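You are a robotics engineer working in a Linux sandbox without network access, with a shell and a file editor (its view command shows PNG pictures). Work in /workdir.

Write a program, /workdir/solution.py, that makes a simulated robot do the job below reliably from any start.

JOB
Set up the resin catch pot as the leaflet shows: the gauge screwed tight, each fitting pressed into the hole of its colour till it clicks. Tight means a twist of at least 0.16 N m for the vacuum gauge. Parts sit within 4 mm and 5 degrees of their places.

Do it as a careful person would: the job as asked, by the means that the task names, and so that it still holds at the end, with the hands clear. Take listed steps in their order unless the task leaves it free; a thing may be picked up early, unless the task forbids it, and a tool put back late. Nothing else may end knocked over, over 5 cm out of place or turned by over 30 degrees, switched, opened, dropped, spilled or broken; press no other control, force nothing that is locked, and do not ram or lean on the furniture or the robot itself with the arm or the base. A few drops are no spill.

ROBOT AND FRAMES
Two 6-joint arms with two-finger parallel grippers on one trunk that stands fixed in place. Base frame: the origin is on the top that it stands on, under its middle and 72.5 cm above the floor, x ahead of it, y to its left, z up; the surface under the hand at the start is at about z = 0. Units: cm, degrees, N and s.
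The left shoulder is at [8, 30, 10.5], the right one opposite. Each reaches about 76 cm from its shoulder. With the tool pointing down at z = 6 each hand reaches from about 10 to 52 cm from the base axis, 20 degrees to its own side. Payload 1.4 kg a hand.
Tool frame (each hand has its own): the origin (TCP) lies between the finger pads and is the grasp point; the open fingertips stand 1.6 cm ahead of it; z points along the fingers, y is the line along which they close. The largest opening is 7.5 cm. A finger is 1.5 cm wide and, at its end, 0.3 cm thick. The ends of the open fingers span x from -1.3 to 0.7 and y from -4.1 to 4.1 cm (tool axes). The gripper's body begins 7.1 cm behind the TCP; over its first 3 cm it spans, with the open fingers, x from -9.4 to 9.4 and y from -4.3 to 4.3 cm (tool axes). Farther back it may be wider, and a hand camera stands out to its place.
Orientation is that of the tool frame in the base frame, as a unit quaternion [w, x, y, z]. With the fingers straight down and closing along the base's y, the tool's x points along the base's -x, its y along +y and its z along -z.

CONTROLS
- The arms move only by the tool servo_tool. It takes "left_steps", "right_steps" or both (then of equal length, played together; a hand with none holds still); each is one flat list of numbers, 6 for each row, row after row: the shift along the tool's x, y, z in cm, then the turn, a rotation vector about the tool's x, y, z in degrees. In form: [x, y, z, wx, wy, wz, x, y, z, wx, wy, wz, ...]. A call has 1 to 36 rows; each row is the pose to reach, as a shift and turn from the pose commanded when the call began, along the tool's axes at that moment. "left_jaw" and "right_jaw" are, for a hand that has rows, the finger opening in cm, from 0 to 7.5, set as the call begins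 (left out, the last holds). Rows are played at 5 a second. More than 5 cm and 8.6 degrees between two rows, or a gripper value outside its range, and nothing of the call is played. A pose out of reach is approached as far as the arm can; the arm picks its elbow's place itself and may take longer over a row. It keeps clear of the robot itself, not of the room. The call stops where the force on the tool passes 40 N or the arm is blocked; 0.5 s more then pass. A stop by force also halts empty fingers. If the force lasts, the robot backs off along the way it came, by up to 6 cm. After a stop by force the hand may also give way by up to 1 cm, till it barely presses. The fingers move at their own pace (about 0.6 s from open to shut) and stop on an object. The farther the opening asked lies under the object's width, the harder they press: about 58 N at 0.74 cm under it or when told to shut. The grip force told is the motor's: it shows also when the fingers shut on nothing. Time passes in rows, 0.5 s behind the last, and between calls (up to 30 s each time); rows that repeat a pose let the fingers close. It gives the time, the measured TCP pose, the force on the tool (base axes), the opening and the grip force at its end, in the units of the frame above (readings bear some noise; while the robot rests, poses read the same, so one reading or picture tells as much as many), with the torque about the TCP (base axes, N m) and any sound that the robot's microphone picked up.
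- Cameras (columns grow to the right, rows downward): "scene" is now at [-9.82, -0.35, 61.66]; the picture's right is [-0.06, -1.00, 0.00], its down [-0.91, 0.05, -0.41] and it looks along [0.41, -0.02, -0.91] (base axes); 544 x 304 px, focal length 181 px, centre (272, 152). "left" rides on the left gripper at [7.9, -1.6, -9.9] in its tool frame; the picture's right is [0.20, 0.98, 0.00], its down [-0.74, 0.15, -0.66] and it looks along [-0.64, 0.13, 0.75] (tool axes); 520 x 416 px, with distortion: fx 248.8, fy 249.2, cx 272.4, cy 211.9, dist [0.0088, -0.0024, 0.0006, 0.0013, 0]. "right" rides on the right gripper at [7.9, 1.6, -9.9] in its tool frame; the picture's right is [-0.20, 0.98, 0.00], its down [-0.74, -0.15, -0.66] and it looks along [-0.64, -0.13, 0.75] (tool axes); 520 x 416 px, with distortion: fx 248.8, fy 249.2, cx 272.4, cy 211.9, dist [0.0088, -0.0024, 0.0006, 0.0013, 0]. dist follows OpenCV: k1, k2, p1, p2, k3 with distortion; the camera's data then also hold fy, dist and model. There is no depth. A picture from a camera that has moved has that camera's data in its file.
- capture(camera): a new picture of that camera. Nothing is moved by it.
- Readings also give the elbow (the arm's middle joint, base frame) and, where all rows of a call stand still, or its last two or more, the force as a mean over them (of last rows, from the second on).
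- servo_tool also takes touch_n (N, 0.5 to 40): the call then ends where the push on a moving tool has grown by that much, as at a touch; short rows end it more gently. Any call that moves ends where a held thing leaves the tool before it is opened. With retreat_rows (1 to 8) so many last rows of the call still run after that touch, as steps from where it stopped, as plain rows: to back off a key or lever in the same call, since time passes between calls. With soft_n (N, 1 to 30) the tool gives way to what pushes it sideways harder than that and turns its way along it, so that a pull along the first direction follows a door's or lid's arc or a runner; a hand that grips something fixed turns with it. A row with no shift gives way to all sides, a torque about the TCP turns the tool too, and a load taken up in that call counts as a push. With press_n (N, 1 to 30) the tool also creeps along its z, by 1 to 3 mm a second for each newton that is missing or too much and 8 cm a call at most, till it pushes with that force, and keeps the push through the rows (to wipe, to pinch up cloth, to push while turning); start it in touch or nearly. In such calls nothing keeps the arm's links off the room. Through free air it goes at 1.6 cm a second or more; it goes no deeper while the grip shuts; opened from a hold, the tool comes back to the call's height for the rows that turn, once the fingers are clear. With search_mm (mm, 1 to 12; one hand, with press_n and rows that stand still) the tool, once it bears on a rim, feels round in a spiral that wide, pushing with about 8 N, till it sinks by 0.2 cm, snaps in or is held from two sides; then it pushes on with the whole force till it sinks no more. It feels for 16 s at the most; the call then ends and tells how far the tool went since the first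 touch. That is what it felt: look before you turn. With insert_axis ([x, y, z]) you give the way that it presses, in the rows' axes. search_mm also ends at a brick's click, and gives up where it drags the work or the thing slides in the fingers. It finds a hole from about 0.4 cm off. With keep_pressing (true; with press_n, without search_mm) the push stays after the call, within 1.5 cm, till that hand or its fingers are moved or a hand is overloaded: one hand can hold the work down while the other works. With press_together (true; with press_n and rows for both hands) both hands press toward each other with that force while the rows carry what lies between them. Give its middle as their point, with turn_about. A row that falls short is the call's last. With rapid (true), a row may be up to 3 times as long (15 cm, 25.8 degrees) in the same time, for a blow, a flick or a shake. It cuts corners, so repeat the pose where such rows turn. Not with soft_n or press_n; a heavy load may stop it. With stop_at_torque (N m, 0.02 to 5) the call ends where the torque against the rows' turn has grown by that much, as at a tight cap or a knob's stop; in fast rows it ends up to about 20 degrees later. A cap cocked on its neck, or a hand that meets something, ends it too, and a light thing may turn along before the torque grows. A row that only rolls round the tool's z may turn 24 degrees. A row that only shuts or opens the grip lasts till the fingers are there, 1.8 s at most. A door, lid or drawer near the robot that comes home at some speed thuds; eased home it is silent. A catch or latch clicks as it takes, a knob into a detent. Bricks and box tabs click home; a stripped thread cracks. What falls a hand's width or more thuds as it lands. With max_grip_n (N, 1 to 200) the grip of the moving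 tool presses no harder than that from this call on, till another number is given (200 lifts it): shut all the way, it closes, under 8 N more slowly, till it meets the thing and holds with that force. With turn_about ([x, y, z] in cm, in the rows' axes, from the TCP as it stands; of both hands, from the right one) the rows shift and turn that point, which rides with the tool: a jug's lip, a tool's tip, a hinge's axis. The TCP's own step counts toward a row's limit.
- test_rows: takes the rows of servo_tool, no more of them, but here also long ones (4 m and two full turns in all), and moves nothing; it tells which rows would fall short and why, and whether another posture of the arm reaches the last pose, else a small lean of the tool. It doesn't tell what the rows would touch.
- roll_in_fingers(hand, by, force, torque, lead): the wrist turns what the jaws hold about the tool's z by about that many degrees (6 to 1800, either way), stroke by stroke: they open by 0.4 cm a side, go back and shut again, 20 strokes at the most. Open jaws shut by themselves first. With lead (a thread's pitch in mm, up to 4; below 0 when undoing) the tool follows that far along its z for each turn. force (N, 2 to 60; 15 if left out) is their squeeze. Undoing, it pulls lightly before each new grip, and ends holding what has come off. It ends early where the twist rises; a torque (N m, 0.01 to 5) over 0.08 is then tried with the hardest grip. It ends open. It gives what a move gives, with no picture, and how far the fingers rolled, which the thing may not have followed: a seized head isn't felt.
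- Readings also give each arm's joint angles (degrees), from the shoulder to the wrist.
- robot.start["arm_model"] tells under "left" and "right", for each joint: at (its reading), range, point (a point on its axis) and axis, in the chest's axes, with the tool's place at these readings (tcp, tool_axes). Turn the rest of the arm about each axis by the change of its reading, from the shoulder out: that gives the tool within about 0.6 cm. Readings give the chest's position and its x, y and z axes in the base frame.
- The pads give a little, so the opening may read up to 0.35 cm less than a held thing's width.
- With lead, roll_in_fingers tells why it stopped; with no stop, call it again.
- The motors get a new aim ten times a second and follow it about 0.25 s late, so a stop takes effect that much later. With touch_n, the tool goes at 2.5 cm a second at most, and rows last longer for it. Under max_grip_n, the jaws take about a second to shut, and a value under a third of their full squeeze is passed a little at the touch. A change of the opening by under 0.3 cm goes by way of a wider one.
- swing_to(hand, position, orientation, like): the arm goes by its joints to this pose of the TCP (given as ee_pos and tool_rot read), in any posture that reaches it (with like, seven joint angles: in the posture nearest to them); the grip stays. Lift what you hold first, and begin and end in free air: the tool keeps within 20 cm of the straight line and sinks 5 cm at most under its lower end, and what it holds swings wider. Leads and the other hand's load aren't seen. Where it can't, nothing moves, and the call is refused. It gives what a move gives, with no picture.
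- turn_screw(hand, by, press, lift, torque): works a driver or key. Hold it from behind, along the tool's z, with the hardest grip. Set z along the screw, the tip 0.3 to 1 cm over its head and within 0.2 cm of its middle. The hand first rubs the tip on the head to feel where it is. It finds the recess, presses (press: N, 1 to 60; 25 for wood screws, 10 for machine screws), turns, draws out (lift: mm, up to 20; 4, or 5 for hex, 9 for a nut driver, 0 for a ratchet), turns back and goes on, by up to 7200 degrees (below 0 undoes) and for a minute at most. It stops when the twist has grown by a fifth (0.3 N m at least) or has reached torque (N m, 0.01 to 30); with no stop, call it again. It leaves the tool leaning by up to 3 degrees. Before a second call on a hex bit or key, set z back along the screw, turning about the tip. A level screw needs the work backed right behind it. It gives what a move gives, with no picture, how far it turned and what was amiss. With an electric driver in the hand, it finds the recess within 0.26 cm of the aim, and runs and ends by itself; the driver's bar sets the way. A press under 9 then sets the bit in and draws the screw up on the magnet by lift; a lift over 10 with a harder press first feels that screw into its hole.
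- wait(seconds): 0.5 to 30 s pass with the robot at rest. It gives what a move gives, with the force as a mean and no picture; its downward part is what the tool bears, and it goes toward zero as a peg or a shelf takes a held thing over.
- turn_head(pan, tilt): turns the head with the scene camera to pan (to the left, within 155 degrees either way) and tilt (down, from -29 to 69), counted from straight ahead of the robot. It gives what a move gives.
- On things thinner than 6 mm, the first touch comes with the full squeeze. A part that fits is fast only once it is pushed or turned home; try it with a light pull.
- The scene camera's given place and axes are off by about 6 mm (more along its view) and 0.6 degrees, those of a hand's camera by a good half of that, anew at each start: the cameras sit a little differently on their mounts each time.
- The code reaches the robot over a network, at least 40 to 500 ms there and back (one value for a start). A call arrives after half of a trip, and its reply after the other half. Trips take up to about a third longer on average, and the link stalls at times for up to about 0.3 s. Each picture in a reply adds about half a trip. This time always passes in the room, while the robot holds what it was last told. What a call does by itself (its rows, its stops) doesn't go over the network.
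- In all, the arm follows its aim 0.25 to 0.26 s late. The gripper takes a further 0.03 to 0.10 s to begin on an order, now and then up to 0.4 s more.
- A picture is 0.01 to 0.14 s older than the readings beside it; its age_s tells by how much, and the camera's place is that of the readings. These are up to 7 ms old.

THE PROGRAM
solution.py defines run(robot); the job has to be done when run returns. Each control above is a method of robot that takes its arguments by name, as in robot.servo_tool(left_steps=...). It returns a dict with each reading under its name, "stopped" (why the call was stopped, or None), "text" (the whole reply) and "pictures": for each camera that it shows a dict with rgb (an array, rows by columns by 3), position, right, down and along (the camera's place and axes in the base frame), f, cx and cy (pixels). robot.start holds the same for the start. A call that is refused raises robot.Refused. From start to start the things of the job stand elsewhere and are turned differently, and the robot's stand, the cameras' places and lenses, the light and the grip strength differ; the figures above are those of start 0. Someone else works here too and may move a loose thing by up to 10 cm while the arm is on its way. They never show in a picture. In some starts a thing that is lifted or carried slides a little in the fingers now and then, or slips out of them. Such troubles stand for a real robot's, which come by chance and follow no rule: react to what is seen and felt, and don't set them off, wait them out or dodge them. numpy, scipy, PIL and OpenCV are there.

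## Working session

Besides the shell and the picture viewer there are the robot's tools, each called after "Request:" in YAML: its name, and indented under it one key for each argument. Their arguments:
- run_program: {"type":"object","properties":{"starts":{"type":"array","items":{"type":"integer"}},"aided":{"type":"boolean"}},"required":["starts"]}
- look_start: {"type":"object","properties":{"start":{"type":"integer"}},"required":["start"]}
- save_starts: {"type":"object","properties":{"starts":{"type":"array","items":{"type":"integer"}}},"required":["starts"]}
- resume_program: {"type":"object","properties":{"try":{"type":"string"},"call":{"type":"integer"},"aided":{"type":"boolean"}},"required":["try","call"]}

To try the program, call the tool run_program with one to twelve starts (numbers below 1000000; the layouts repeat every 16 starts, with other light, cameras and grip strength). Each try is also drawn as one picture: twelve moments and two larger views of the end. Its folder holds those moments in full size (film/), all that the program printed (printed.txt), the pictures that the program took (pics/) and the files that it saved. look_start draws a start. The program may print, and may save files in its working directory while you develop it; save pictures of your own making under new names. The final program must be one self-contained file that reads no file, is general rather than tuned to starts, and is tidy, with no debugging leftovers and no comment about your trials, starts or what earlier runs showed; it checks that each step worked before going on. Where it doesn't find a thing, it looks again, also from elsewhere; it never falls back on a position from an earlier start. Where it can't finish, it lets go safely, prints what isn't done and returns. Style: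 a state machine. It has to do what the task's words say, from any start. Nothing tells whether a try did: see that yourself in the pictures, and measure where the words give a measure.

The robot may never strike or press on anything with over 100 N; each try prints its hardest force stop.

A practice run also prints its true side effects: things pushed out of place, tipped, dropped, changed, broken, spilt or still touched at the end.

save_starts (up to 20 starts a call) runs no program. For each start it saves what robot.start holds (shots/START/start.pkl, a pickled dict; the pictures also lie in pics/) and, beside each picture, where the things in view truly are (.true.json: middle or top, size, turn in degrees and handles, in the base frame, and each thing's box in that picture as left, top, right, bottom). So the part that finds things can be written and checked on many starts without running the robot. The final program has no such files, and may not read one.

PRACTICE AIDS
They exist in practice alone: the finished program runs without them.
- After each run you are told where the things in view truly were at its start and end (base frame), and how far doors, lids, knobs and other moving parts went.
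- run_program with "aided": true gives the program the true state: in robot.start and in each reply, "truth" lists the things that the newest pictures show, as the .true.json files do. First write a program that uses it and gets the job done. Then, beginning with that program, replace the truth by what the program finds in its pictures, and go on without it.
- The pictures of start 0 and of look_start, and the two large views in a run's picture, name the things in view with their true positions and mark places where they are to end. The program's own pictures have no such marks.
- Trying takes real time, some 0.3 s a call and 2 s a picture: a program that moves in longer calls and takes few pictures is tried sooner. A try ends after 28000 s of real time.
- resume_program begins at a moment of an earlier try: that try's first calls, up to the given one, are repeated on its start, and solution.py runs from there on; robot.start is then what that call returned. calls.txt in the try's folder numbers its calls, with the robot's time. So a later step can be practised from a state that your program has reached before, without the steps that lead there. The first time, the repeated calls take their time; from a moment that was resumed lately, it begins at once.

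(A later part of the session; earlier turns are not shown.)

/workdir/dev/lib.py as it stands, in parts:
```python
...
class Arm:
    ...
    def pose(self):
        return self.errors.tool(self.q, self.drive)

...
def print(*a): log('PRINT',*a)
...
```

```bash
cd /workdir && cat src/30_view.py src/40_shapes.py
```

```text
# ---------------------------------------------------------------- pictures and self-calibration

AREA = ((2.0, 72.0), (-54.0, 48.0))      # where on the table things are looked for: x and y


def told_pose(picture):
    axes = np.column_stack([picture["right"], picture["down"], picture["along"]])
    return Pose(np.array(picture["position"], float), Rotation.from_matrix(axes).as_matrix())


class View:
    """A picture with its camera's pose."""

    def __init__(self, picture, arm=None, pose=None):
        self.rgb = np.ascontiguousarray(picture["rgb"], np.uint8)
        self.size = np.array(self.rgb.shape[1::-1])
        self.focal = np.array([picture["f"], picture.get("fy", picture["f"])])
        self.centre = np.array([picture["cx"], picture["cy"]]) - 0.5
        self.dist = np.array(picture.get("dist", np.zeros(5)), float)
        self.pose = pose or told_pose(picture)
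        self.side = arm.side if arm else None
        self.screens = []                                # (shape, pose) of things that may hide others
        if arm:
            self.q, self.drive, self.width = arm.q, arm.drive, arm.width
            self.place(arm)

    def place(self, arm):
        self.tool, mount = arm.errors.tool(self.q, self.drive), arm.mount
        self.pose = Pose(self.tool.at(mount.p), self.tool.R @ mount.R)

    def bent(self, flat):
        """What the lens adds to ideal image coordinates."""
        k1, k2, p1, p2, k3 = self.dist
        x, y = flat[..., 0], flat[..., 1]
        r2 = np.minimum(x * x + y * y, 3.0)
        radial = r2 * (k1 + r2 * (k2 + r2 * k3))
        return np.stack([x * radial + 2 * p1 * x * y + p2 * (r2 + 2 * x * x),
                         y * radial + 2 * p2 * x * y + p1 * (r2 + 2 * y * y)], -1)

    def project(self, points):
        local = self.pose.local(points)
        flat = np.clip(local[..., :2] / np.maximum(local[..., 2:], 1e-3), -8, 8)
        return (flat + self.bent(flat)) * self.focal + self.centre

    def flat(self, pixels):
        seen = (np.asarray(pixels, float) - self.centre) / self.focal
        return seen - self.bent(seen - self.bent(seen))

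    def rays(self, pixels):
        flat = self.flat(pixels)
        return unit(np.concatenate([flat, np.ones_like(flat[..., :1])], -1)) @ self.pose.R.T

    def on_level(self, pixels, height):
        """Where the rays of these pixels meet a horizontal plane."""
        rays = self.rays(pixels)
        return self.pose.p + rays * (height - self.pose.p[2]) / np.minimum(rays[..., 2:], -1e-3)

    @cached_property
    def cues(self):
        return colour_cues(self.rgb)

    def hides(self, points, own=None):
        """Which points lie behind the camera's own gripper or behind another thing."""
        hidden = np.zeros(len(points), bool)
        far = norm(points - self.pose.p, axis=1, keepdims=True)
        rays = (points - self.pose.p) / far
        if self.side:
            steps = np.arange(6.5, 20, 0.3)
            inside = in_gripper(self.tool.local(self.pose.p + rays[:, None] * steps[:, None]), self.width, 0.12)
            hidden |= (inside & (steps < far + 0.3)).any(1)
        for shape, pose in self.screens:
            if shape is not own:
                steps = np.minimum(np.arange(0.2, 14, 0.3), far)
                hidden |= (shape.distance(pose.local(points[:, None] - rays[:, None] * steps[..., None])) < 0.05).any(1)
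        return hidden

    def frames(self, pixels, margin=2):
        return ((pixels >= margin) & (pixels <= self.size - 1 - margin)).all(-1)


def table_grid(step, height=0.0):
    """Points of the work area at a height, rows along x and columns along y."""
    x, y = np.meshgrid(np.arange(*AREA[0], step), np.arange(*AREA[1], step), indexing="ij")
    return np.stack([x, y, np.full_like(x, height)], -1)


def sample(image, pixels):
    """Values of an image at a two-dimensional array of pixels."""
    return cv2.remap(image, pixels.astype(np.float32), None, cv2.INTER_LINEAR, borderMode=cv2.BORDER_REPLICATE)


def features(view, table):
    """SIFT features off the dark gripper, as ideal image coordinates and descriptors.

    The faint pattern of the table is searched in a bird's-eye view, where it looks alike from all sides.
    """
    grey = cv2.cvtColor(view.rgb, cv2.COLOR_RGB2GRAY)
    dark = cv2.morphologyEx((grey < 0.45 * np.median(grey)).astype(np.uint8), cv2.MORPH_OPEN, np.ones((7, 7)))
    mask = 1 - cv2.dilate(dark, np.ones((13, 13)))
    if table:
        grid = table_grid(0.16)
        source = view.project(grid)
        mask = sample(mask, source) * view.frames(source, 8) * (norm(grid - view.pose.p, axis=-1) < 2.6 * view.pose.p[2])
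        shade = np.log(sample(cv2.GaussianBlur(grey.astype(np.float32), (0, 0), 0.7), source) + 10)
        grey = (128 + 127 * np.tanh(8 * (shade - cv2.GaussianBlur(shade, (0, 0), 10)))).astype(np.uint8)
    sift = cv2.SIFT_create(1500, contrastThreshold=0.008, enable_precise_upscale=True)
    points = sift.detect(grey, mask)
    if table:
        points = list({point.pt: cv2.KeyPoint(*point.pt, point.size, 0) for point in points}.values())
    points, words = sift.compute(grey, points)
    if len(points) < 2:
        return np.zeros((2, 2)), np.zeros((2, 128), np.float32)
    pixels = np.array([point.pt for point in points])
    return view.flat(sample(source, pixels[None])[0] if table else pixels), np.sqrt(words / (words.sum(1, keepdims=True) + 1))


def matches(flat_a, words_a, flat_b, words_b, table):
    """Index pairs of features that two pictures share."""
    likeness = words_a @ words_b.T
    a, b = np.arange(len(words_a)), likeness.argmax(1)
    best, mutual = likeness[a, b], likeness[a, b] >= likeness.max(0)[b]
    likeness[a, b] = 0
    distinct = 1 - best < (0.7 if table else 0.56) * (1 - likeness.max(1))
    good = mutual & distinct & (norm(flat_a - flat_b[b], axis=1) > 0.012)
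    a, b = a[good], b[good]
    least = 8 if table else 16
    if len(a) >= least:
        _, agree = (cv2.findHomography(flat_a[a], flat_b[b], cv2.RANSAC, 0.005) if table else
                    cv2.findEssentialMat(flat_a[a], flat_b[b], np.eye(3), cv2.USAC_MAGSAC, 0.999, 0.004))
        if agree is not None and agree.sum() >= least:
            return np.column_stack([a, b])[agree[:, 0] > 0]
    return np.zeros((0, 2), int)


def block_rows(blocks, columns, count):
    """A sparse matrix with one block in each block row."""
    shape = (blocks.shape[0] * blocks.shape[1], count * blocks.shape[2])
    return sparse.bsr_matrix((blocks, columns, np.arange(len(blocks) + 1)), shape=shape).tocsr()


class Calibration:
    """Bundle adjustment of the survey pictures, tied to the arms' kinematics and to the table top."""
    PIXEL = 0.0016                                      # spread of a feature, in focal lengths
    HAND_SPREAD = np.array([0.06] * 3 + [0.12] * 3)
    HEAD_SPREAD = np.array([1.0] * 3 + [0.8] * 3)

    def __init__(self, views, arms):
        self.views, self.arms = views, arms
        cameras, flats, kinds, pairs = [], [], [], []
        for table in (False, True):
            found = [features(view, table) for view in views]
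            first = len(kinds) + np.cumsum([0] + [len(flat) for flat, _ in found])
            pairs += [matches(*found[a], *found[b], table) + first[[a, b]]
                      for a, b in itertools.combinations(range(len(views)), 2)]
            cameras.append(np.repeat(np.arange(len(views)), np.diff(first)))
            flats += [flat for flat, _ in found]
            kinds += [table] * len(cameras[-1])
        pairs = np.vstack(pairs)
        graph = sparse.coo_matrix((np.ones(len(pairs)), pairs.T), shape=(len(kinds),) * 2)
        self.track = connected_components(graph, directed=False)[1]
        self.camera, self.flat = np.concatenate(cameras), np.vstack(flats)
        self.points = np.zeros((self.track.max() + 1, 3))
        self.on_table = np.bincount(self.track, kinds) > 0
        self.keep(np.ones(len(self.track), bool), 2)
        self.told = Pose(np.array([view.pose.p for view in views]), np.array([view.pose.R for view in views]))
        self.poses = self.told
        self.values = np.array([arm.errors.values for arm in arms])

    def keep(self, good, least):
        good = good & (np.bincount(self.track[good], minlength=len(self.points))[self.track] >= least)
        kept, self.track = np.unique(self.track[good], return_inverse=True)
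        self.camera, self.flat = self.camera[good], self.flat[good]
        self.points, self.on_table = self.points[kept], self.on_table[kept]

    def summed(self, terms):
        total = np.zeros((len(self.points),) + terms.shape[1:])
        np.add.at(total, self.track, terms)
        return total

    def triangulate(self):
        poses = self.poses[self.camera]
        rays = unit(np.einsum("nij,nj->ni", poses.R, np.column_stack([self.flat, np.ones(len(self.flat))])))
        sideways = np.eye(3) - 0.998 * rays[:, :, None] * rays[:, None]
        self.points = np.linalg.solve(self.summed(sideways), self.summed(sideways @ (poses.p + 40 * rays)[..., None]))[..., 0]

    def pose_misfit(self, values):
        """How far each camera pose is from where the kinematics put it."""
        p, R = self.told.p.copy(), self.told.R.copy()
        for arm, own_values in zip(self.arms, values):
            own = [index for index, view in enumerate(self.views) if view.side == arm.side]
            tool = arm.errors.tool(np.array([self.views[index].q for index in own]),
                                   np.array([self.views[index].drive for index in own]), own_values)
            mount = arm.errors.mount(arm.told_mount, own_values)
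            p[own], R[own] = tool.at(mount.p), tool.R @ mount.R
        spread = np.array([self.HAND_SPREAD if view.side else self.HEAD_SPREAD for view in self.views])
        return (np.hstack([self.poses.p - p, turn_of(self.poses.R @ R.transpose(0, 2, 1))]) / spread).ravel()

    def step(self, tolerance):
        """One Gauss-Newton step; gives each feature's miss in spreads."""
        poses, count = self.poses[self.camera], len(self.points)
        offset, into = self.points[self.track] - poses.p, poses.R.transpose(0, 2, 1)
        local = np.einsum("nij,nj->ni", into, offset)
        depth = np.maximum(local[:, 2:], 1.0)
        miss = (local[:, :2] / depth - self.flat) / self.PIXEL
        weight = 1 / np.sqrt(1 + (miss ** 2).sum(1, keepdims=True) / tolerance ** 2)
        lens = np.concatenate([np.tile(np.eye(2), (len(depth), 1, 1)), -(local[:, :2] / depth)[..., None]], 2)
        slope = (weight / depth / self.PIXEL)[..., None] * lens @ into
        by_pose = block_rows(np.concatenate([-slope, np.radians(slope @ skew(offset))], 2), self.camera, len(self.views))
        by_point = block_rows(slope, self.track, count)
        residual = (weight * miss).ravel()
        firmness = self.summed(slope.transpose(0, 2, 1) @ slope) + 0.005 * np.eye(3)
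        self.point_spread = np.sqrt(np.trace(np.linalg.inv(firmness), axis1=1, axis2=2))
        z = self.points[:, 2]
        table_pull = self.on_table / ((0.06 * tolerance) ** 2 + z ** 2)
        firmness[:, 2, 2] += table_pull
        point_pull = by_point.T @ residual + np.outer(table_pull * z, UP).ravel()
        give = block_rows(np.linalg.inv(firmness), np.arange(count), count)
        coupling = by_pose.T @ by_point

        misfit = self.pose_misfit(self.values)
        nudges = 0.01 * np.eye(self.values.size).reshape((-1,) + self.values.shape)
        spread = np.ravel([self.HAND_SPREAD if view.side else self.HEAD_SPREAD for view in self.views])
        tie = np.column_stack([np.diag(1 / spread)] + [(self.pose_misfit(self.values + n) - misfit) / 0.01 for n in nudges])
        prior = np.tile(ArmErrors.SPREAD.ravel() ** -2, len(self.arms))
        matrix = tie.T @ tie + np.diag(np.r_[np.zeros(len(spread)), prior])
        matrix[:len(spread), :len(spread)] += (by_pose.T @ by_pose - coupling @ give @ coupling.T).toarray()
        pull = tie.T @ misfit + np.r_[by_pose.T @ residual - coupling @ (give @ point_pull),
                                      prior * (self.values - ArmErrors.EXPECTED).ravel()]
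        pose_step, value_step = np.split(-np.linalg.solve(matrix, pull), [len(spread)])
        point_step = -(give @ (point_pull + coupling.T @ pose_step)).reshape(-1, 3)
        pose_step = pose_step.reshape(-1, 6)
        self.poses = Pose(self.poses.p + pose_step[:, :3], rotation(pose_step[:, 3:]) @ self.poses.R)
        self.points = self.points + point_step / np.maximum(1, norm(point_step, axis=1, keepdims=True) / 8)
        self.values = self.values + value_step.reshape(self.values.shape)
        self.dbg = (int(self.on_table.sum()), np.percentile(z[self.on_table], [10, 50, 90]), misfit.reshape(-1, 6).std(0), int(np.bincount(self.camera, minlength=len(self.views)).min()), len(miss))  #DBG
        return norm(miss, axis=1)

    def solve(self):
        """Corrects the arms and the views; gives the points of the room that were seen well."""
        for tolerance in (30, 8, 3):
            self.triangulate()
            for _ in range(6):
                miss = self.step(tolerance)
        self.keep(miss < 5, 2)
        for _ in range(8):
            miss = self.step(1.2)
        self.keep(miss < 2.5, 3)
        self.step(1.2)
        for arm, values in zip(self.arms, self.values):
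            arm.errors.values = values
        for index, view in enumerate(self.views):
            view.pose = self.poses[index]
        log("calibration", self.dbg, "\n", self.values.reshape(2, -1))  #DBG
        return self.points[self.point_spread < 0.5]
# ---------------------------------------------------------------- the things and how they look

RED, BLUE, YELLOW, WARM, DARK, ANY = range(6)      # colour cues; ANY stands for an edge of any kind


def colour_cues(rgb):
    """Pictures that rise by about one where a thing of that kind stands before the bench, then log colours."""
    rgb = cv2.GaussianBlur(rgb.astype(np.float32), (0, 0), 0.7)
    red, green, blue = np.moveaxis(rgb, -1, 0)
    mean = rgb.mean(-1) + 12
    return [(red - np.maximum(green, blue)) / mean, (blue - (red + green) / 2) / mean * 1.5,
            (np.minimum(red, green) - blue) / mean, (red - blue) / mean * 2, -blue / np.percentile(blue, 70),
            2 * np.log(rgb + 20)]


FINGER_Z = np.array([-6.7, -5.0, -4.0, -3.0, -1.0, 0.0, 1.0, 1.6])
FINGER_BACK = np.array([-9.4, -9.4, -6.7, -5.0, -2.9, -1.8, -0.8, -0.2])
FINGER_THICK = np.array([2.4, 2.2, 1.85, 1.5, 0.95, 0.55, 0.35, 0.25])
FINGER_FRONT = 0.7


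def in_gripper(points, width, margin):
    """Which points of the tool frame lie within a margin of the fingers or their rails."""
    x, y, z = points[..., 0], np.abs(points[..., 1]) - width / 2, points[..., 2]
    finger = ((z < FINGER_Z[-1] + margin) & (x > np.interp(z, FINGER_Z, FINGER_BACK) - 1.4 * margin)
              & (y > -margin) & (y < np.interp(z, FINGER_Z, FINGER_THICK) + margin))
    rails = (z < -5.4 + margin) & (y < max(2.4, 4.5 - width / 2) + margin)
    return (finger | rails) & (x < FINGER_FRONT + margin) & (x > FINGER_BACK[0] - margin) & (z > -12)


class Shape:
    """A round thing: its profile of (radius, height) corners and the edges by which it is seen.

    outline names the cue of its silhouette; a circle is (radius, centre, cue, sign), the sign being
    positive where the cue is higher inside the circle.
    """
    CELL = 0.025

    def __init__(self, profile, outline=None, circles=()):
        self.profile, self.outline, self.circles = np.array(profile, float), outline, circles
        self.radius, self.height = self.profile.max(0)
        corners = np.where(self.profile[:, :1] > 0, self.profile, self.profile - [1, 0]) + [0, 1]
        solid = np.zeros((int((self.height + 2) / self.CELL), int((self.radius + 1) / self.CELL)), np.uint8)
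        cv2.fillPoly(solid, [np.round(corners / self.CELL).astype(np.int32)], 1)
        self.field = (ndimage.distance_transform_edt(1 - solid) - ndimage.distance_transform_edt(solid)) * self.CELL

    def distance(self, local):
        """Signed distance of points of its own frame from its surface."""
        place = np.stack([local[..., 2] + 1, norm(local[..., :2], axis=-1)], -1) / self.CELL
        inside = np.clip(place, 0, np.array(self.field.shape) - 1)
        cell = np.round(inside).astype(int)
        return self.field[cell[..., 0], cell[..., 1]] + norm(place - inside, axis=-1) * self.CELL

    def blocks(self, points, rays):
        """Which rays, from points of its own frame, run into it."""
        reach = np.hypot(2 * self.radius, self.height)
        steps = np.r_[0.1, 0.2, np.arange(0.35, reach, max(0.15, reach / 60))]
        return (self.distance(points[:, None] + rays[:, None] * steps[:, None]) < -0.055).any(1)

    def silhouette(self, eye):
        """Points, tangents and outward normals of its outline, seen from a place in its own frame."""
        sides = np.roll(self.profile, -1, 0) - self.profile
        normals = unit(sides[:, ::-1] * [1, -1])
        found = []
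        for corner, side, normal, before in zip(self.profile, sides, normals, np.roll(normals, 1, 0)):
            if corner[0] > 0:
                out, bisector = spokes(corner[0]), unit(normal + before)
                found.append((corner[0] * out + corner[1] * UP, np.cross(UP, out), bisector[0] * out + bisector[1] * UP))
            cosine = (normal @ corner - normal[1] * eye[2]) / (normal[0] * norm(eye[:2]) + 1e-9)
            if normal[0] > 0.5 and abs(cosine) < 1:
                count = int(norm(side) / (0.16 * np.sqrt(self.radius))) + 1
                along = corner + np.outer((np.arange(count) + 0.5) / count, side)
                for out in level(heading(eye) + np.degrees(np.arccos(cosine)) * np.array([-1, 1])):
                    plane = np.array([out, UP])
                    found.append((along @ plane, np.tile(unit(side) @ plane, (count, 1)), np.tile(normal @ plane, (count, 1))))
        points, tangents, outward = (np.vstack(part) for part in zip(*found))
        rays = unit(eye - points)
        edge = ~self.blocks(points, rays) & ~self.blocks(points, -rays)
        return points[edge], tangents[edge], outward[edge]

    def edges(self, view, pose):
        """What a view should show of it: points (own frame), picture directions in which the cue falls, cues."""
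        eye, found = pose.local(view.pose.p), []
        if self.outline is not None:
            points, tangents, outward = self.silhouette(eye)
            found.append((points, tangents, outward, np.full(len(points), self.outline)))
        for radius, centre, cue, sign in self.circles:
            out = spokes(radius)
            out = out[~self.blocks(centre + radius * out, unit(eye - centre - radius * out))]
            found.append((centre + radius * out, np.cross(UP, out), sign * out, np.full(len(out), cue)))
        points, tangents, outward, cues = (np.concatenate(part) for part in zip(*found))
        world = pose.p + points @ pose.R.T
        pixels = view.project(world)
        normals = unit(view.project(world + 0.02 * tangents @ pose.R.T) - pixels)[:, ::-1] * [1, -1]
        normals *= np.sign((normals * (view.project(world + 0.02 * outward @ pose.R.T) - pixels)).sum(1, keepdims=True))
        seen = view.frames(pixels, 3) & ~view.hides(world, self)
        return points[seen], normals[seen], cues[seen]


def spokes(radius):
    return level(np.linspace(0, 360, int(40 * np.sqrt(radius)), endpoint=False))


POT_FLOOR, POT_RIM = 0.6, 8.5
LID_FACE, BOSS_TOP = 1.6, 3.3
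HOLES = {"bleed valve": 4.7 * level(0.0), "red hose tail": 4.7 * level(100.0), "blue hose tail": 4.7 * level(-100.0)}
HOLE_CUES = {"bleed valve": YELLOW, "red hose tail": RED, "blue hose tail": BLUE}
TAIL_PROFILE = [(0, 0), (0.4, 0), (0.48, 0.1), (0.48, 0.9), (1.0, 0.9), (1.0, 2.2), (0.5, 2.25), (0.52, 3.9), (0.42, 4.5), (0, 4.5)]
SHAPES = {
    "catch pot": Shape([(0, 0), (7.5, 0), (7.5, 0.6), (6.5, 0.6), (6.5, POT_RIM), (6.2, POT_RIM), (6.2, POT_FLOOR),
                        (2.7, POT_FLOOR), (2.7, 1.5), (2.35, 1.5), (2.35, POT_FLOOR), (0, POT_FLOOR)], ANY,
                       [(6.2, POT_RIM * UP, ANY, 1), (6.5, POT_RIM * UP, ANY, 1), (2.35, 1.5 * UP, ANY, 1),
                        (2.35, POT_FLOOR * UP, ANY, 1), (6.2, POT_FLOOR * UP, ANY, 1)]),
    "liner cup": Shape([(0, 0), (2.05, 0), (2.65, 6.35), (2.78, 6.4), (2.78, 6.55), (2.5, 6.6), (0, 6.6)], ANY),
    "rim seal": Shape([(6.7, 0), (7.1, 0), (7.1, 1.4), (5.8, 1.4), (5.8, 0.8), (6.7, 0.8)], RED),
    "pot lid": Shape([(0, 0), (5.6, 0), (5.6, 0.6), (7.4, 0.6), (7.4, LID_FACE), (1.3, LID_FACE), (1.3, BOSS_TOP), (0, BOSS_TOP)], ANY,
                     [(radius, HOLES[name] + LID_FACE * UP, cue, sign)
                      for name, cue in HOLE_CUES.items() for radius, sign in ((1.47, 1), (0.68, -1))]
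                     + [(1.3, BOSS_TOP * UP, DARK, 1), (1.3, LID_FACE * UP, DARK, 1), (0.68, BOSS_TOP * UP, ANY, 1)]),
    "vacuum gauge": Shape([(0, 0), (0.55, 0), (0.55, 1.2), (0.85, 1.2), (0.85, 2.3), (2.2, 2.3), (2.2, 4.6), (2.0, 4.8), (0, 4.8)],
                          DARK, [(1.97, 4.8 * UP, DARK, -1)]),
    "bleed valve": Shape([(0, 0), (0.4, 0), (0.48, 0.1), (0.48, 0.9), (0.8, 0.9), (0.8, 2.1), (1.1, 2.1), (1.1, 3.5), (0, 3.5)], YELLOW),
    "red hose tail": Shape(TAIL_PROFILE, RED),
    "blue hose tail": Shape(TAIL_PROFILE, BLUE),
}


# ---------------------------------------------------------------- fitting a thing's pose to pictures

def nearest_edges(view, pixels, normals, cues, reach):
    """For each pixel the offset, along its normal, of the best edge within reach, and that edge's strength."""
    offsets = np.arange(-reach - 1, reach + 1.1, 0.5)
    line = pixels[:, None] + normals[:, None] * offsets[:, None]
    strength = np.zeros((len(pixels), len(offsets) - 2))
    for cue in np.unique(cues):
        values = sample(view.cues[cue], line[cues == cue])
        fall = values[:, :-2] - values[:, 2:]
        strength[cues == cue] = norm(fall, axis=2) if cue == ANY else np.maximum(fall, 0)
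    before, middle, after, offsets = strength[:, :-2], strength[:, 1:-1], strength[:, 2:], offsets[2:-2]
    peaks = middle * (middle >= before) * (middle > after)
    best = np.arange(len(pixels)), (peaks / (peaks + 0.25) * np.exp(-0.6 * (offsets / reach) ** 2)).argmax(1)
    fine = 0.25 * (after - before)[best] / np.maximum((2 * middle - before - after)[best], 1e-6)
    return offsets[best[1]] + np.clip(fine, -0.25, 0.25), peaks[best]


def firmness(shift, turn, axes=np.eye(3)):
    """The weight of a prior pose that is good to these spreads (cm, degrees) along some axes."""
    matrix = np.zeros((6, 6))
    matrix[:3, :3] = axes @ np.diag(np.broadcast_to(shift, 3) ** -2.0) @ axes.T
    matrix[3:, 3:] = axes @ np.diag(np.broadcast_to(turn, 3) ** -2.0) @ axes.T
    return matrix


STANDING = firmness((2, 2, 0.08), (0.3, 0.3, 15))


def fit_pose(shape, views, prior, weight=STANDING, reach=0.6, start=None):
    """Moves a thing till its edges lie on those of the views; gives the pose and the share of edges found.

    The first view is the reference: the others may be off by a small shift.
    """
    pose, slips, share = start or prior, np.zeros((len(views), 2)), 0.0
    for stage, part in enumerate((1.0, 1.0, 0.6, 0.4, 0.25, 0.15, 0.0, 0.0)):
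        if stage % 3 == 0:
            edges = [shape.edges(view, pose) for view in views]
        size = 6 + 2 * len(views)
        matrix, pull, hits = np.zeros((size, size)), np.zeros(size), []
        matrix[:6, :6], pull[:6] = weight, weight @ np.r_[prior.p - pose.p, turn_of(prior.R @ pose.R.T)]
        for index, (view, (points, normals, cues)) in enumerate(zip(views, edges)):
            scale, own = view.focal[0] / norm(pose.at(shape.height / 2 * UP) - view.pose.p), slice(6 + 2 * index, 8 + 2 * index)
            matrix[own, own] = np.eye(2) / (0.3 + 0.07 * scale if index else 0.01) ** 2
            pull[own] = -matrix[own, own] @ slips[index]
            if len(points) < 8:
                continue
            levers = points @ pose.R.T
            pixels = view.project(pose.p + levers)
            by_shift = np.column_stack([(normals * (view.project(pose.p + levers + nudge) - pixels)).sum(1) / 0.01
                                        for nudge in 0.01 * np.eye(3)])
            slope = np.zeros((len(points), size))
            slope[:, :3], slope[:, 3:6], slope[:, own] = by_shift, np.radians(np.cross(levers, by_shift)), normals
            span = max(2.0, np.round(reach * part * scale))
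            miss, strength = nearest_edges(view, pixels + slips[index], normals, cues, span)
            trust = min(1.0, scale / 12) * strength / (strength + 0.08) / (1 + (miss / (0.3 * span)) ** 2) / 0.6 ** 2
            matrix += slope.T @ (trust[:, None] * slope)
            pull += slope.T @ (trust * miss)
            hits.append((scale * (np.minimum(strength / 0.08, 1) / (1 + (miss / 1.0) ** 4)).sum(), scale * max(len(points), 30)))
        step = np.linalg.solve(matrix, pull)
        pose, slips = Pose(pose.p + step[:3], rotation(step[3:6]) @ pose.R), slips + step[6:].reshape(-1, 2)
        share = np.divide(*np.sum(hits, 0)) if hits else 0.0
    return pose, share
```

```bash
cd /workdir && cat build.sh dev/hooks.py dev/ut.py dev/e1.py dev/t3.py dev/mont.py dev/tab.py
```

```text
#!/bin/bash
# build.sh dev [exp.py] | final
cd /workdir
join(){ for f in "$@"; do cat $f; echo; echo; done; }
if [ "$1" = final ]; then join src/*.py | grep -v '#DBG' | sed -e :a -e '/^\n*$/{$d;N;ba' -e '}' > solution.py
else (echo "def run(robot): pass"; join src/*.py dev/hooks.py) > dev/lib.py; [ "$1" = lib ] || join src/*.py $2 dev/hooks.py > solution.py; fi
python3 -m py_compile solution.py
import pickle as _pk, builtins as _bi, traceback as _tb
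np.set_printoptions(precision=2,suppress=True,linewidth=220)
_REC=[]; _T=[0.0]; _LOGF=['log.txt']; _KEEP={}
def log(*a):
    with open(_LOGF[0],'a') as f: _bi.print(f'[{len(_REC)} {_T[0]:.0f}s]',*[round(float(x),2) if isinstance(x,(float,np.floating)) else x for x in a],file=f)
def print(*a): log('PRINT',*a)
class _Spy:
    def __init__(s,r): s._r=r; s.start=r.start; s.Refused=r.Refused
    def __getattr__(s,n):
        f=getattr(s._r,n)
        def g(**k):
            try: d=f(**k)
            except s.Refused as e: _REC.append((n,k,str(e))); log('REFUSED',n,e); raise
            _REC.append((n,k,d)); _T[0]=d.get('time_s',_T[0])
            ex=[l for l in d['text'].splitlines() if not l.startswith(('time_s','left_','right_','chest','head pan','taken','left joints allow','right joints allow'))]
            if ex or d['stopped']: log('REPLY',n,d['stopped'],ex)
            return d
        return g
def truth_of(d,name): return [t for t in d.get('truth',[]) if t['name']==name]
_run=run
def run(robot):
    try: _run(_Spy(robot))
    except Exception: log(_tb.format_exc()); _bi.print(_tb.format_exc()[-600:]); raise
    finally:
        _pk.dump((robot.start,_REC),open('rec.pkl','wb')); _pk.dump(_KEEP,open('keep.pkl','wb'))
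import sys,pickle,glob,json,time
sys.path.insert(0,'/workdir/dev')
import lib
from lib import *
from builtins import print
from mont import mont
lib.log=lambda *a: print(*a)
def unpack(d):
    v=View.__new__(View)
    for k,x in d.items(): setattr(v,k,Pose(*x) if isinstance(x,tuple) else unpack(x) if isinstance(x,dict) else x)
    return v
def crop(v,c,rad,size=460,img=None,flip=True):
    u=v.project(np.array(c,float)); r=rad*v.focal[0]/v.pose.local(np.array(c,float))[2]; s=size/(2*r)*(-1 if flip and v.side else 1)
    M=np.array([[s,0,size/2-s*u[0]],[0,s,size/2-s*u[1]]])
    return cv2.warpAffine(v.rgb[...,::-1] if img is None else img,M,(size,size),flags=cv2.INTER_CUBIC),M
def dots(im,M,px,col=(0,255,0),r=1):
    for p in np.reshape(px,(-1,2))@M[:,:2].T+M[:,2]:
        if np.all(np.abs(p)<1e4): cv2.circle(im,(int(p[0]*16),int(p[1]*16)),int(r*16),col,-1,cv2.LINE_AA,4)
def out(ims,cols,scale=1,labels=None,name='a'): cv2.imwrite(f'/workdir/tmp/{name}.png',mont(ims,cols,scale,labels))
class Fake:
    def __init__(s,start): s.start=start
    def capture(s,camera): return s.nxt
def replay_views(run):
    "all captures of a run as Views (uncalibrated arms)"
    import os
    if os.path.exists(run+'/rec.pkl'): start,rec=pickle.load(open(run+'/rec.pkl','rb')); rec=[r[2] for r in rec]
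    else:
        rec=[r[4] for r in pickle.load(open(run+'/log.pkl','rb'))]; start=pickle.load(open('/workdir/shots/'+run.split('start')[-1]+'/start.pkl','rb'))
    f=Fake(start); arms={s:Arm(f,s) for s in SIDE}; V=[]
    for d in rec:
        if isinstance(d,str): continue
        if 'time_s' in d: [a.read(d) for a in arms.values()]
        for c in d['pictures']:
            f.nxt=d; V.append(View(d['pictures'][c]) if c=='scene' else arms[c].look())
    return list(arms.values()),V
def show(v,shape,pose,size=300,zoom=1.15):
    im,M=crop(v,pose.at(shape.height/2*UP),zoom*np.hypot(shape.radius,shape.height/2),size)
    p,n,c=shape.edges(v,pose); dots(im,M,v.project(pose.p+p@pose.R.T),r=.6); return im
def cam_pose(arm,target,yaw,pitch,dist,row=.42):
    R=attitude(yaw,pitch); m=arm.mount; d=R@m.R@unit(np.array([0,-row,1.]))
    return Pose(np.array(target)-d*dist-R@m.p,R)
def run(robot):
    import os; log(os.getcwd(),os.path.exists('/workdir/NOTES.md'))
    arms=[Arm(robot,s) for s in SIDE]; L,Rr=arms; rng=np.random.default_rng(0)
    park=lambda a: a.sweep(inverse(a.side,Pose(np.array([30,48.*SIDE[a.side],22]),attitude(35*SIDE[a.side],25))))
    for a in arms:
        a.move(Pose(np.array([36,29.*SIDE[a.side],20]),attitude(0,25))); a.fix_aim(); park(a)
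    robot.turn_head(pan=0,tilt=55); views=[View(robot.capture(camera='scene')['pictures']['scene'])]
    for a in arms:
        s=SIDE[a.side]; n=0
        while n<12:
            p=np.array([rng.uniform(12,44),s*rng.uniform(-8,26),rng.uniform(13.5,22)])
            g=Pose(p,attitude(heading(p-a.base),rng.uniform(-5,35))@rot_x(rng.uniform(-20,20))@rot_z(rng.uniform(-80,80)))
            if joint_room(inverse(a.side,a.pose.toward(g,np.linspace(.1,1,10)))).min()<2: continue
            c=g.at(a.mount.p); v=g.R@[-.3,.06*s,.95]; t=c-v*c[2]/v[2]
            if not(12<t[0]<46 and -18<t[1]<20): continue
            a.move(g,jaw=0.3); log('moved',g.p-a.pose.p,turn_of(g.R@a.pose.R.T)); views.append(a.look()); n+=1
        park(a)
    pts=Calibration(views,arms).solve()
    close=[]
    def tour(a,name,t,specs):
        t=np.array(t,float); h=heading(t-a.base)
        for dy,pitch,dist in specs:
            g=cam_pose(a,t,h+dy,pitch,dist); q=a.errors.readings_for(g)
            log(name,g.p,joint_room(q))
            if joint_room(q)<1 or g.p[2]<(10.8 if name in('pot','cup') else 6.5): continue
            hi=lambda P:Pose(np.r_[P.p[:2],max(P.p[2],13)],P.R)
            try:
                a.move(hi(a.pose)); a.move(hi(g)); a.move(g,1.5); a.settle(g)
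            except Setback as e: log(e); continue
            close.append((name,a.look()))
    tour(L,'pot',[25.8,16.4,6],[(0,0,19),(-40,15,19),(40,25,22)])
    tour(L,'cup',[40.8,11.1,4],[(0,0,18),(25,15,19)])
    L.move(Pose(np.array([35,20,20.]),attitude(0,25))); park(L)
    tour(Rr,'seal',[19.7,-2.7,1],[(-30,0,17),(-50,25,17)])
    tour(Rr,'lid',[40.5,-2.1,1.5],[(-20,0,17),(-30,25,15),(-45,35,14)])
    tour(Rr,'red',[47.7,-17.2,2.3],[(-10,10,15),(-20,25,13),(-30,35,12)])
    tour(Rr,'valve',[55.1,-21.6,2],[(-10,25,14),(-20,35,13)])
    tour(Rr,'gauge',[34.7,-28.4,2.6],[(0,0,15),(0,25,13),(0,38,12)])
    tour(Rr,'blue',[13.3,-20.9,2.3],[(0,-10,17),(-50,5,16)])
    Rr.move(Pose(np.array([20,-20,16.]),Rr.pose.R)); park(Rr)
    # one hand seen by the other
    Rr.sweep(Rr.errors.readings_for(cam_pose(Rr,[26,14,25],65,62,36)))
    for jaw in (7.5,2.0):
      for yaw in (-115,-70,-25,20,65):
        L.sweep(L.errors.readings_for(Pose(np.array([26,14,15.])-4.4*level(yaw),attitude(yaw,0))),jaw=jaw)
        v=Rr.look(); v.other=L.pose; v.own=L.look() if yaw==-25 else None; close.append(('hand',v))
    park(Rr); park(L)
    pack=lambda v:{k:((x.p,x.R) if isinstance(x,Pose) else pack(x) if isinstance(x,View) else x) for k,x in vars(v).items()}
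    _KEEP.update(close=[(n,pack(v)) for n,v in close],views=[pack(v) for v in views],pts=pts,values=[a.errors.values for a in arms])
    # stiffness: press the shut fingers on the table
    g=Pose(np.array([36,36,5.]),attitude(10,10)); L.move(g,jaw=0); L.settle(g)
    for z in (3,2.5,2,1.8,1.6,1.4,1.2,1.0):
        L.move(Pose(np.array([36,36,z]),g.R),.5,free=z>2); log('z',z,L.pose.p,L.aim-L.q,L.force)
    a0=L.aim.copy(); J=jacobian('left',L.q,L.pose.p)
    for F in (0,5,10,15,20,25,10,0):
        L.play([a0+np.degrees(J[:3]).T@[0,0,-F/100]/STIFFNESS]*5)
        log('F',F,L.pose.p,'lag',L.aim-L.q,L.force,L.torque,'tau',np.degrees(J[:3]).T@L.force/100+J[3:].T@L.torque)
    L.move(g)
from planes import *
for v in V: v.screens=[]
S=[('catch pot','pot',[0,1,2]),('liner cup','cup',[3,1]),('rim seal','seal',[4,5]),('pot lid','lid',[6,7]),('red hose tail','red',[8,7]),('bleed valve','valve',[9,10]),('vacuum gauge','gauge',[11,12,13]),('blue hose tail','blue',[14,15])]
if __name__=='__main__':
  ims=[]
  for n,k,idx in S:
    for i in idx:
        t=time.time(); p,s=fit_pose(SHAPES[n],[C[i]],Pose(np.array(tr[k]),np.eye(3))); print(n,i,p.p-tr[k],turn_of(p.R),round(s,2),round(time.time()-t,3)); ims.append(show(C[i],SHAPES[n],p))
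  out(ims,6)
import sys,cv2,numpy as np
# mont.py out cols scale rot files...
def mont(ims,cols,scale=1,labels=None):
    H=max(i.shape[0] for i in ims); W=max(i.shape[1] for i in ims)
    o=[]
    for k,i in enumerate(ims):
        c=np.zeros((H,W,3),np.uint8); c[:i.shape[0],:i.shape[1]]=i
        if scale!=1: c=cv2.resize(c,None,fx=scale,fy=scale,interpolation=cv2.INTER_CUBIC if scale>1 else cv2.INTER_AREA)
        if labels: cv2.putText(c,str(labels[k]),(3,13),0,0.45,(0,0,0),3); cv2.putText(c,str(labels[k]),(3,13),0,0.45,(0,255,255),1)
        o.append(c)
    while len(o)%cols: o.append(o[0]*0)
    return np.vstack([np.hstack(o[k:k+cols]) for k in range(0,len(o),cols)])
if __name__=='__main__':
    out,cols,scale,rot=sys.argv[1],int(sys.argv[2]),float(sys.argv[3]),int(sys.argv[4])
    fs=sys.argv[5:]; ims=[cv2.imread(f) for f in fs]
    if rot: ims=[i[::-1,::-1] for i in ims]
    cv2.imwrite(out,mont(ims,cols,scale,[f.split('/')[-1][:-4] for f in fs]))
import json,pickle,numpy as np,cv2
names=['catch pot','liner cup','rim seal','pot lid','vacuum gauge','hose tail','bleed valve','fittings block','leaflet']
ims=[]
for s in range(16):
    T={}
    for c in ['scene','left','right']:
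        for t in json.load(open(f'shots/{s}/pics/000_{c}.true.json'))['things']:
            T[(t['name'],tuple(t['centre']))]=t
    d=pickle.load(open(f'shots/{s}/start.pkl','rb'))
    print('---',s,d['head pan, tilt'],d['pictures']['scene']['position'],d['pictures']['scene']['f'],d['pictures']['left']['f'], d['left_ee_pos'],d['right_ee_pos'])
    for n in names:
        for k,t in T.items():
            if k[0]==n: print('  ',n,t['centre'],t['size'],t['yaw'],t['tilt'],t['foot_top_z'],{a:b for a,b in t.items() if a not in('name','centre','size','yaw','tilt','foot_top_z','box')})
    ims.append(d['pictures']['scene']['rgb'][...,::-1])
for k in range(4):
    g=ims[4*k:4*k+4]
    cv2.imwrite(f'tmp/scenes{k}.png',cv2.resize(np.vstack([np.hstack(g[:2]),np.hstack(g[2:])]),None,fx=1.7,fy=1.7,interpolation=cv2.INTER_CUBIC))
```

```bash
cd /workdir && cat dev/planes.py; python3 dev/tab.py | grep -v leaflet | cut -c1-110 | head -60; cat shots/0/pics/000_scene.true.json | head -c 2500
```

```text
from ut import *
arms,V,P=pickle.load(open('../runs/006_start0/cal.pkl','rb')); C=V[25:]
tr=dict(pot=[25.8,16.4,0],cup=[40.8,11.1,0],seal=[19.7,-2.7,0],lid=[40.5,-2.1,0],red=[47.7,-17.2,0],valve=[55.1,-21.6,0],gauge=[34.7,-28.4,0],blue=[13.3,-20.9,0])
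def plane(v,o,ex,ey,x0,x1,y0,y1,g,N=420):
    X,Y=np.meshgrid(np.linspace(x0,x1,N),np.linspace(y1,y0,N)); im=cv2.remap(v.rgb[...,::-1],v.project(o+X[...,None]*ex+Y[...,None]*ey).astype(np.float32),None,cv2.INTER_CUBIC)
    im=(255*(im/255.)**.7).astype(np.uint8)
    for x in np.arange(np.ceil(x0/g)*g,x1,g):
        for y in np.arange(np.ceil(y0/g)*g,y1,g):
            u,w=int((x-x0)/(x1-x0)*(N-1)+.5),int((y1-y)/(y1-y0)*(N-1)+.5); cv2.circle(im,(u,w),1,(0,255,0) if x%1==0 and y%1==0 else (255,255,255),-1)
            if x%1==0: cv2.putText(im,'%g'%x,(u-4,N-3),0,.4,(0,255,255))
            if y%1==0: cv2.putText(im,'%g'%y,(0,w+4),0,.4,(0,255,255))
    return im
def side(i,n,r,z0,g=.5):
    o=np.array(tr[n]); ex=unit(np.cross(o-C[i].pose.p,UP)); return plane(C[i],o,ex,UP,-r,r,z0,z0+2*r,g)
def top(i,n,r,z,g=1): return plane(C[i],np.array(tr[n])+z*UP,np.array([0,-1.,0]),np.array([1.,0,0]),-r,r,-r,r,g)
if __name__=='__main__':
  out([side(8,'red',3,-.8),side(10,'valve',2.7,-.8),side(13,'gauge',3.3,-.6),side(7,'lid',3,-1),side(3,'cup',5.5,-1.8),top(6,'lid',8,1.7),top(5,'seal',8,1.4),side(2,'pot',8,-2,1)],4)
--- 0 [-3.2, 66.0] [-9.82 -0.35 61.66] 181.3 248.8 [40.04, 29.27, 11.56] [39.94, -29.34, 12.3]
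   catch pot [25.8, 16.4, 4.3] [15.0, 15.0, 8.5] -88.0 0 [0.0, 8.5] {}
   liner cup [40.8, 11.1, 3.3] [5.6, 5.5, 6.6] -144.0 0 [0.0, 6.6] {}
   rim seal [19.7, -2.7, 0.7] [14.2, 14.2, 1.4] 24.0 0 [0.0, 1.4] {}
   pot lid [40.5, -2.1, 1.7] [14.8, 14.8, 3.3] -88.0 0 [0.0, 3.3] {}
   vacuum gauge [34.7, -28.4, 2.4] [4.4, 4.4, 4.8] -71.0 0 [0.0, 4.8] {}
   hose tail [47.7, -17.2, 2.3] [2.0, 2.0, 4.5] -96.0 0 [0.0, 4.5] {}
   hose tail [13.3, -20.9, 2.3] [2.0, 2.0, 4.5] -79.0 0 [0.0, 4.5] {}
   bleed valve [55.1, -21.6, 1.8] [2.2, 2.2, 3.5] 9.0 0 [0.0, 3.5] {}
   fittings block [31.8, -17.5, 0.9] [5.6, 22.0, 1.8] -90.0 0 [0.0, 1.8] {}
--- 1 [2.5, 60.6] [-9.13  0.3  62.27] 194.5 248.8 [39.86, 29.2, 11.61] [39.88, -29.21, 12.25]
   catch pot [39.8, 15.9, 4.3] [15.0, 15.0, 8.5] -175.0 0 [0.0, 8.5] {}
   liner cup [15.7, 12.5, 3.3] [5.6, 5.5, 6.6] -42.0 0 [0.0, 6.6] {}
   rim seal [16.1, -7.1, 0.7] [14.2, 14.2, 1.4] 133.0 0 [0.0, 1.4] {}
   pot lid [45.4, -1.5, 1.7] [14.8, 14.8, 3.3] -90.0 0 [0.0, 3.3] {}
   vacuum gauge [51.2, -30.9, 2.4] [4.4, 4.4, 4.8] -155.0 0 [0.0, 4.8] {}
   hose tail [50.4, -14.6, 2.3] [2.0, 2.0, 4.5] 155.0 0 [0.0, 4.5] {}
   hose tail [55.7, -22.4, 2.3] [2.0, 2.0, 4.5] -44.0 0 [0.0, 4.5] {}
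   bleed valve [17.5, -24.5, 1.8] [2.2, 2.2, 3.5] -166.0 0 [0.0, 3.5] {}
   fittings block [36.8, -22.5, 0.9] [5.6, 22.0, 1.8] -90.0 0 [0.0, 1.8] {}
--- 2 [-10.3, 52.1] [-8.28 -1.41 63.36] 185.7 248.8 [39.91, 29.28, 11.36] [40.08, -29.33, 12.18]
   catch pot [18.5, 12.8, 4.3] [15.0, 15.0, 8.5] -28.0 0 [0.0, 8.5] {}
   liner cup [35.6, 20.0, 3.3] [5.6, 5.5, 6.6] 106.0 0 [0.0, 6.6] {}
   rim seal [17.5, -10.5, 0.7] [14.2, 14.2, 1.4] 155.0 0 [0.0, 1.4] {}
   pot lid [46.3, -18.0, 1.7] [14.8, 14.8, 3.3] -90.0 0 [0.0, 3.3] {}
   vacuum gauge [24.0, -26.2, 2.4] [4.4, 4.4, 4.8] 74.0 0 [0.0, 4.8] {}
   hose tail [30.6, -41.5, 1.0] [2.0, 2.0, 4.5] 178.0 90 [-0.2, 2.2] {}
   hose tail [51.6, -34.0, 2.3] [2.0, 2.0, 4.5] -172.0 0 [0.0, 4.5] {}
   bleed valve [46.1, -3.8, 1.8] [2.2, 2.2, 3.5] -178.0 0 [0.0, 3.5] {}
   fittings block [35.9, -33.8, 0.9] [5.6, 22.0, 1.8] -91.0 0 [0.0, 1.8] {}
--- 3 [6.4, 50.9] [-8.06  0.89 63.54] 188.1 248.8 [39.93, 29.21, 10.89] [39.9, -29.17, 12.17]
   catch pot [37.6, 19.4, 4.3] [15.0, 15.0, 8.5] -1.0 0 [0.0, 8.5] {}
   liner cup [13.0, 15.6, 3.3] [5.6, 5.5, 6.6] 43.0 0 [0.0, 6.6] {}
   rim seal [29.2, -5.2, 0.7] [14.2, 14.2, 1.4] -93.0 0 [0.0, 1.4] {}
   pot lid [46.3, -3.0, 1.7] [14.8, 14.8, 3.3] -90.0 0 [0.0, 3.3] {}
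   vacuum gauge [62.2, -20.3, 2.4] [4.4, 4.4, 4.8] 71.0 0 [0.0, 4.8] {}
   hose tail [49.7, 12.6, 2.3] [2.0, 2.0, 4.5] -38.0 0 [0.0, 4.5] {}
   hose tail [9.9, 5.0, 2.3] [2.0, 2.0, 4.5] -3.0 0 [0.0, 4.5] {}
   bleed valve [36.9, -31.5, 1.8] [2.2, 2.2, 3.5] -3.0 0 [0.0, 3.5] {}
   fittings block [36.8, -17.5, 0.9] [5.6, 22.0, 1.8] -90.0 0 [0.0, 1.8] {}
--- 4 [9.1, 62.3] [-9.42  1.05 62.07] 195.9 248.8 [40.02, 29.2, 11.6] [39.94, -29.25, 12.34]
   catch pot [37.3, 15.1, 4.3] [15.0, 15.0, 8.5] -173.0 0 [0.0, 8.5] {}
   liner cup [22.2, 6.0, 3.3] [5.6, 5.5, 6.6] -111.0 0 [0.0, 6.6] {}
   rim seal [24.1, -8.4, 0.7] [14.2, 14.2, 1.4] -15.0 0 [0.0, 1.4] {}
   pot lid [44.5, -7.6, 1.7] [14.8, 14.8, 3.3] -86.0 0 [0.0, 3.3] {}
   vacuum gauge [49.1, -23.4, 2.4] [4.4, 4.4, 4.8] -72.0 0 [0.0, 4.8] {}
   hose tail [30.4, -33.1, 2.3] [2.0, 2.0, 4.5] 75.0 0 [0.0, 4.5] {}
   hose tail [14.1, -23.0, 2.3] [2.0, 2.0, 4.5] 5.0 0 [0.0, 4.5] {}
   bleed valve [18.4, -28.6, 1.8] [2.2, 2.2, 3.5] 41.0 0 [0.0, 3.5] {}
   fittings block [36.3, -22.9, 0.9] [5.6, 22.0, 1.8] -92.0 0 [0.0, 1.8] {}
--- 5 [-8.2, 55.1] [-8.55 -1.08 62.97] 237.7 248.8 [39.82, 29.26, 11.57] [39.91, -29.28, 12.25]
   catch pot [41.8, 7.5, 4.3] [15.0, 15.0, 8.5] 87.0 0 [0.0, 8.5] {}
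   liner cup [27.2, 3.6, 3.3] [5.6, 5.5, 6.6] -79.0 0 [0.0, 6.6] {}
   rim seal [20.6, -10.0, 0.7] [14.2, 14.2, 1.4] 88.0 0 [0.0, 1.4] {}
   pot lid [44.4, -12.2, 1.7] [14.8, 14.8, 3.3] -95.0 0 [0.0, 3.3] {}
   vacuum gauge [58.1, -29.3, 2.4] [4.4, 4.4, 4.8] 155.0 0 [0.0, 4.8] {}
   hose tail [50.8, -26.3, 2.3] [2.0, 2.0, 4.5] 59.0 0 [0.0, 4.5] {}
   hose tail [25.9, 12.1, 2.3] [2.0, 2.0, 4.5] -116.0 0 [0.0, 4.5] {}
   bleed valve [29.9, -34.2, 1.8] [2.2, 2.2, 3.5] -113.0 0 [0.0, 3.5] {}
   fittings block [36.8, -27.5, 0.9] [5.6, 22.0, 1.8] -90.0 0 [0.0, 1.8] {}
{"time_s": 0.0, "things": [{"name": "catch pot", "centre": [25.8, 16.4, 4.3], "size": [15.0, 15.0, 8.5], "yaw": -88.0, "tilt": 0, "foot_top_z": [0.0, 8.5], "box": [198, 104, 243, 150]}, {"name": "liner cup", "centre": [40.8, 11.1, 3.3], "size": [5.6, 5.5, 6.6], "yaw": -144.0, "tilt": 0, "foot_top_z": [0.0, 6.6], "box": [227, 83, 243, 104]}, {"name": "rim seal", "centre": [19.7, -2.7, 0.7], "size": [14.2, 14.2, 1.4], "yaw": 24.0, "tilt": 0, "foot_top_z": [0.0, 1.4], "box": [255, 126, 293, 162]}, {"name": "pot lid", "centre": [40.5, -2.1, 1.7], "size": [14.8, 14.8, 3.3], "yaw": -88.0, "tilt": 0, "foot_top_z": [0.0, 3.3], "box": [251, 83, 287, 113]}, {"name": "vacuum gauge", "centre": [34.7, -28.4, 2.4], "size": [4.4, 4.4, 4.8], "yaw": -71.0, "tilt": 0, "foot_top_z": [0.0, 4.8], "box": [331, 96, 344, 109]}, {"name": "hose tail", "centre": [47.7, -17.2, 2.3], "size": [2.0, 2.0, 4.5], "yaw": -96.0, "tilt": 0, "foot_top_z": [0.0, 4.5], "box": [301, 76, 306, 86]}, {"name": "hose tail", "centre": [13.3, -20.9, 2.3], "size": [2.0, 2.0, 4.5], "yaw": -79.0, "tilt": 0, "foot_top_z": [0.0, 4.5], "box": [323, 151, 330, 159]}, {"name": "bleed valve", "centre": [55.1, -21.6, 1.8], "size": [2.2, 2.2, 3.5], "yaw": 9.0, "tilt": 0,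 "foot_top_z": [0.0, 3.5], "box": [309, 64, 314, 73]}, {"name": "fittings block", "centre": [31.8, -17.5, 0.9], "size": [5.6, 22.0, 1.8], "yaw": -90.0, "tilt": 0, "foot_top_z": [0.0, 1.8], "box": [299, 91, 321, 140]}, {"name": "balsa core block", "centre": [31.8, -44.5, 1.0], "size": [3.9, 5.6, 2.0], "yaw": -93.0, "tilt": 0, "foot_top_z": [0.0, 2.0], "box": [368, 104, 376, 117]}, {"name": "leaflet", "centre": [59.5, 13.0, 13.3], "size": [42.0, 19.3, 26.5], "yaw": -90.0, "tilt": 0, "foot_top_z": [0.0, 26.5], "box": [168, 0, 282, 85]}, {"name": "foam core block", "centre": [20.8, -54.0, 1.0], "size": [3.9, 5.6, 2.0], "yaw": -95.0, "tilt": 0, "foot_top_z": [0.0, 2.0], "box": [400, 126, 418, 141]}, {"name": "plywood hard point", "centre": [9.8, -44.5, 1.0], "size": [4.0, 5.6, 2.0], "yaw": -94.0, "tilt": 0, "foot_top_z": [0.0, 2.0], "box": [386, 153, 403, 170]}, {"name": "cover nut", "centre": [22.8, 60.0, 1.2], "size": [2.5, 2.5, 2.3], "yaw": -90.0, "tilt": 0, "foot_top_z": [0.0, 2.3], "box": [95, 139, 106, 146]}, {"name": "light cover", "centre": [36.8, 66.0, 1.0], "size": [11.4, 11.4, 1.9], "yaw": -90.0, "tilt": 0, "foot_top_z": [0.0, 1.9], "box": [82, 102, 112, 126]}, {"name": "plywood hard point", "centre": [9.8, -54.0, 1.0], "size": [4.0, 5.6, 2.0]
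```

View /workdir/start0/pics/000_scene.png

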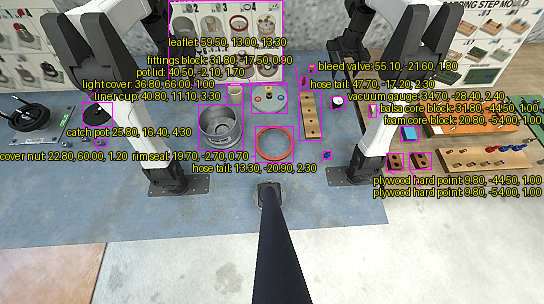

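```bash
cd /workdir/dev && ../build.sh lib && python3 planes.py && python3 - <<'E'
from planes import *
for i,v in enumerate(C): print(i,v.side,v.pose.p)
E
```

```text
0 left [19.93 18.68 24.51]
1 left [21.56 25.91 22.37]
2 left [10.53 13.54 22.32]
3 left [30.12 10.58 20.62]
4 right [14.71 -4.37 17.38]
5 right [ 8.28 -4.04 13.79]
6 right [30.11 -2.51 13.2 ]
7 right [29.35  0.21 10.68]
8 right [ 38.74 -15.62  12.71]
9 right [ 45.34 -20.33  13.28]
10 right [ 44.92 -18.56  10.91]
11 right [ 30.02 -27.36  17.52]
12 right [ 25.89 -27.76  12.64]
13 right [ 24.78 -27.9    9.87]
14 right [ 10.95 -21.67  19.36]
15 right [  7.29 -19.74  17.26]
16 right [  8.77 -17.02  31.51]
17 right [  8.76 -17.01  31.49]
18 right [  8.75 -17.01  31.47]
19 left [13.67 17.59 25.36]
20 right [  8.74 -17.01  31.46]
21 right [  8.72 -17.01  31.45]
22 right [  8.71 -17.    31.42]
23 right [  8.71 -17.    31.41]
24 right [  8.7  -16.99  31.41]
25 left [13.59 17.59 25.29]
26 right [  8.7  -16.99  31.4 ]
27 right [  8.71 -16.97  31.38]
```

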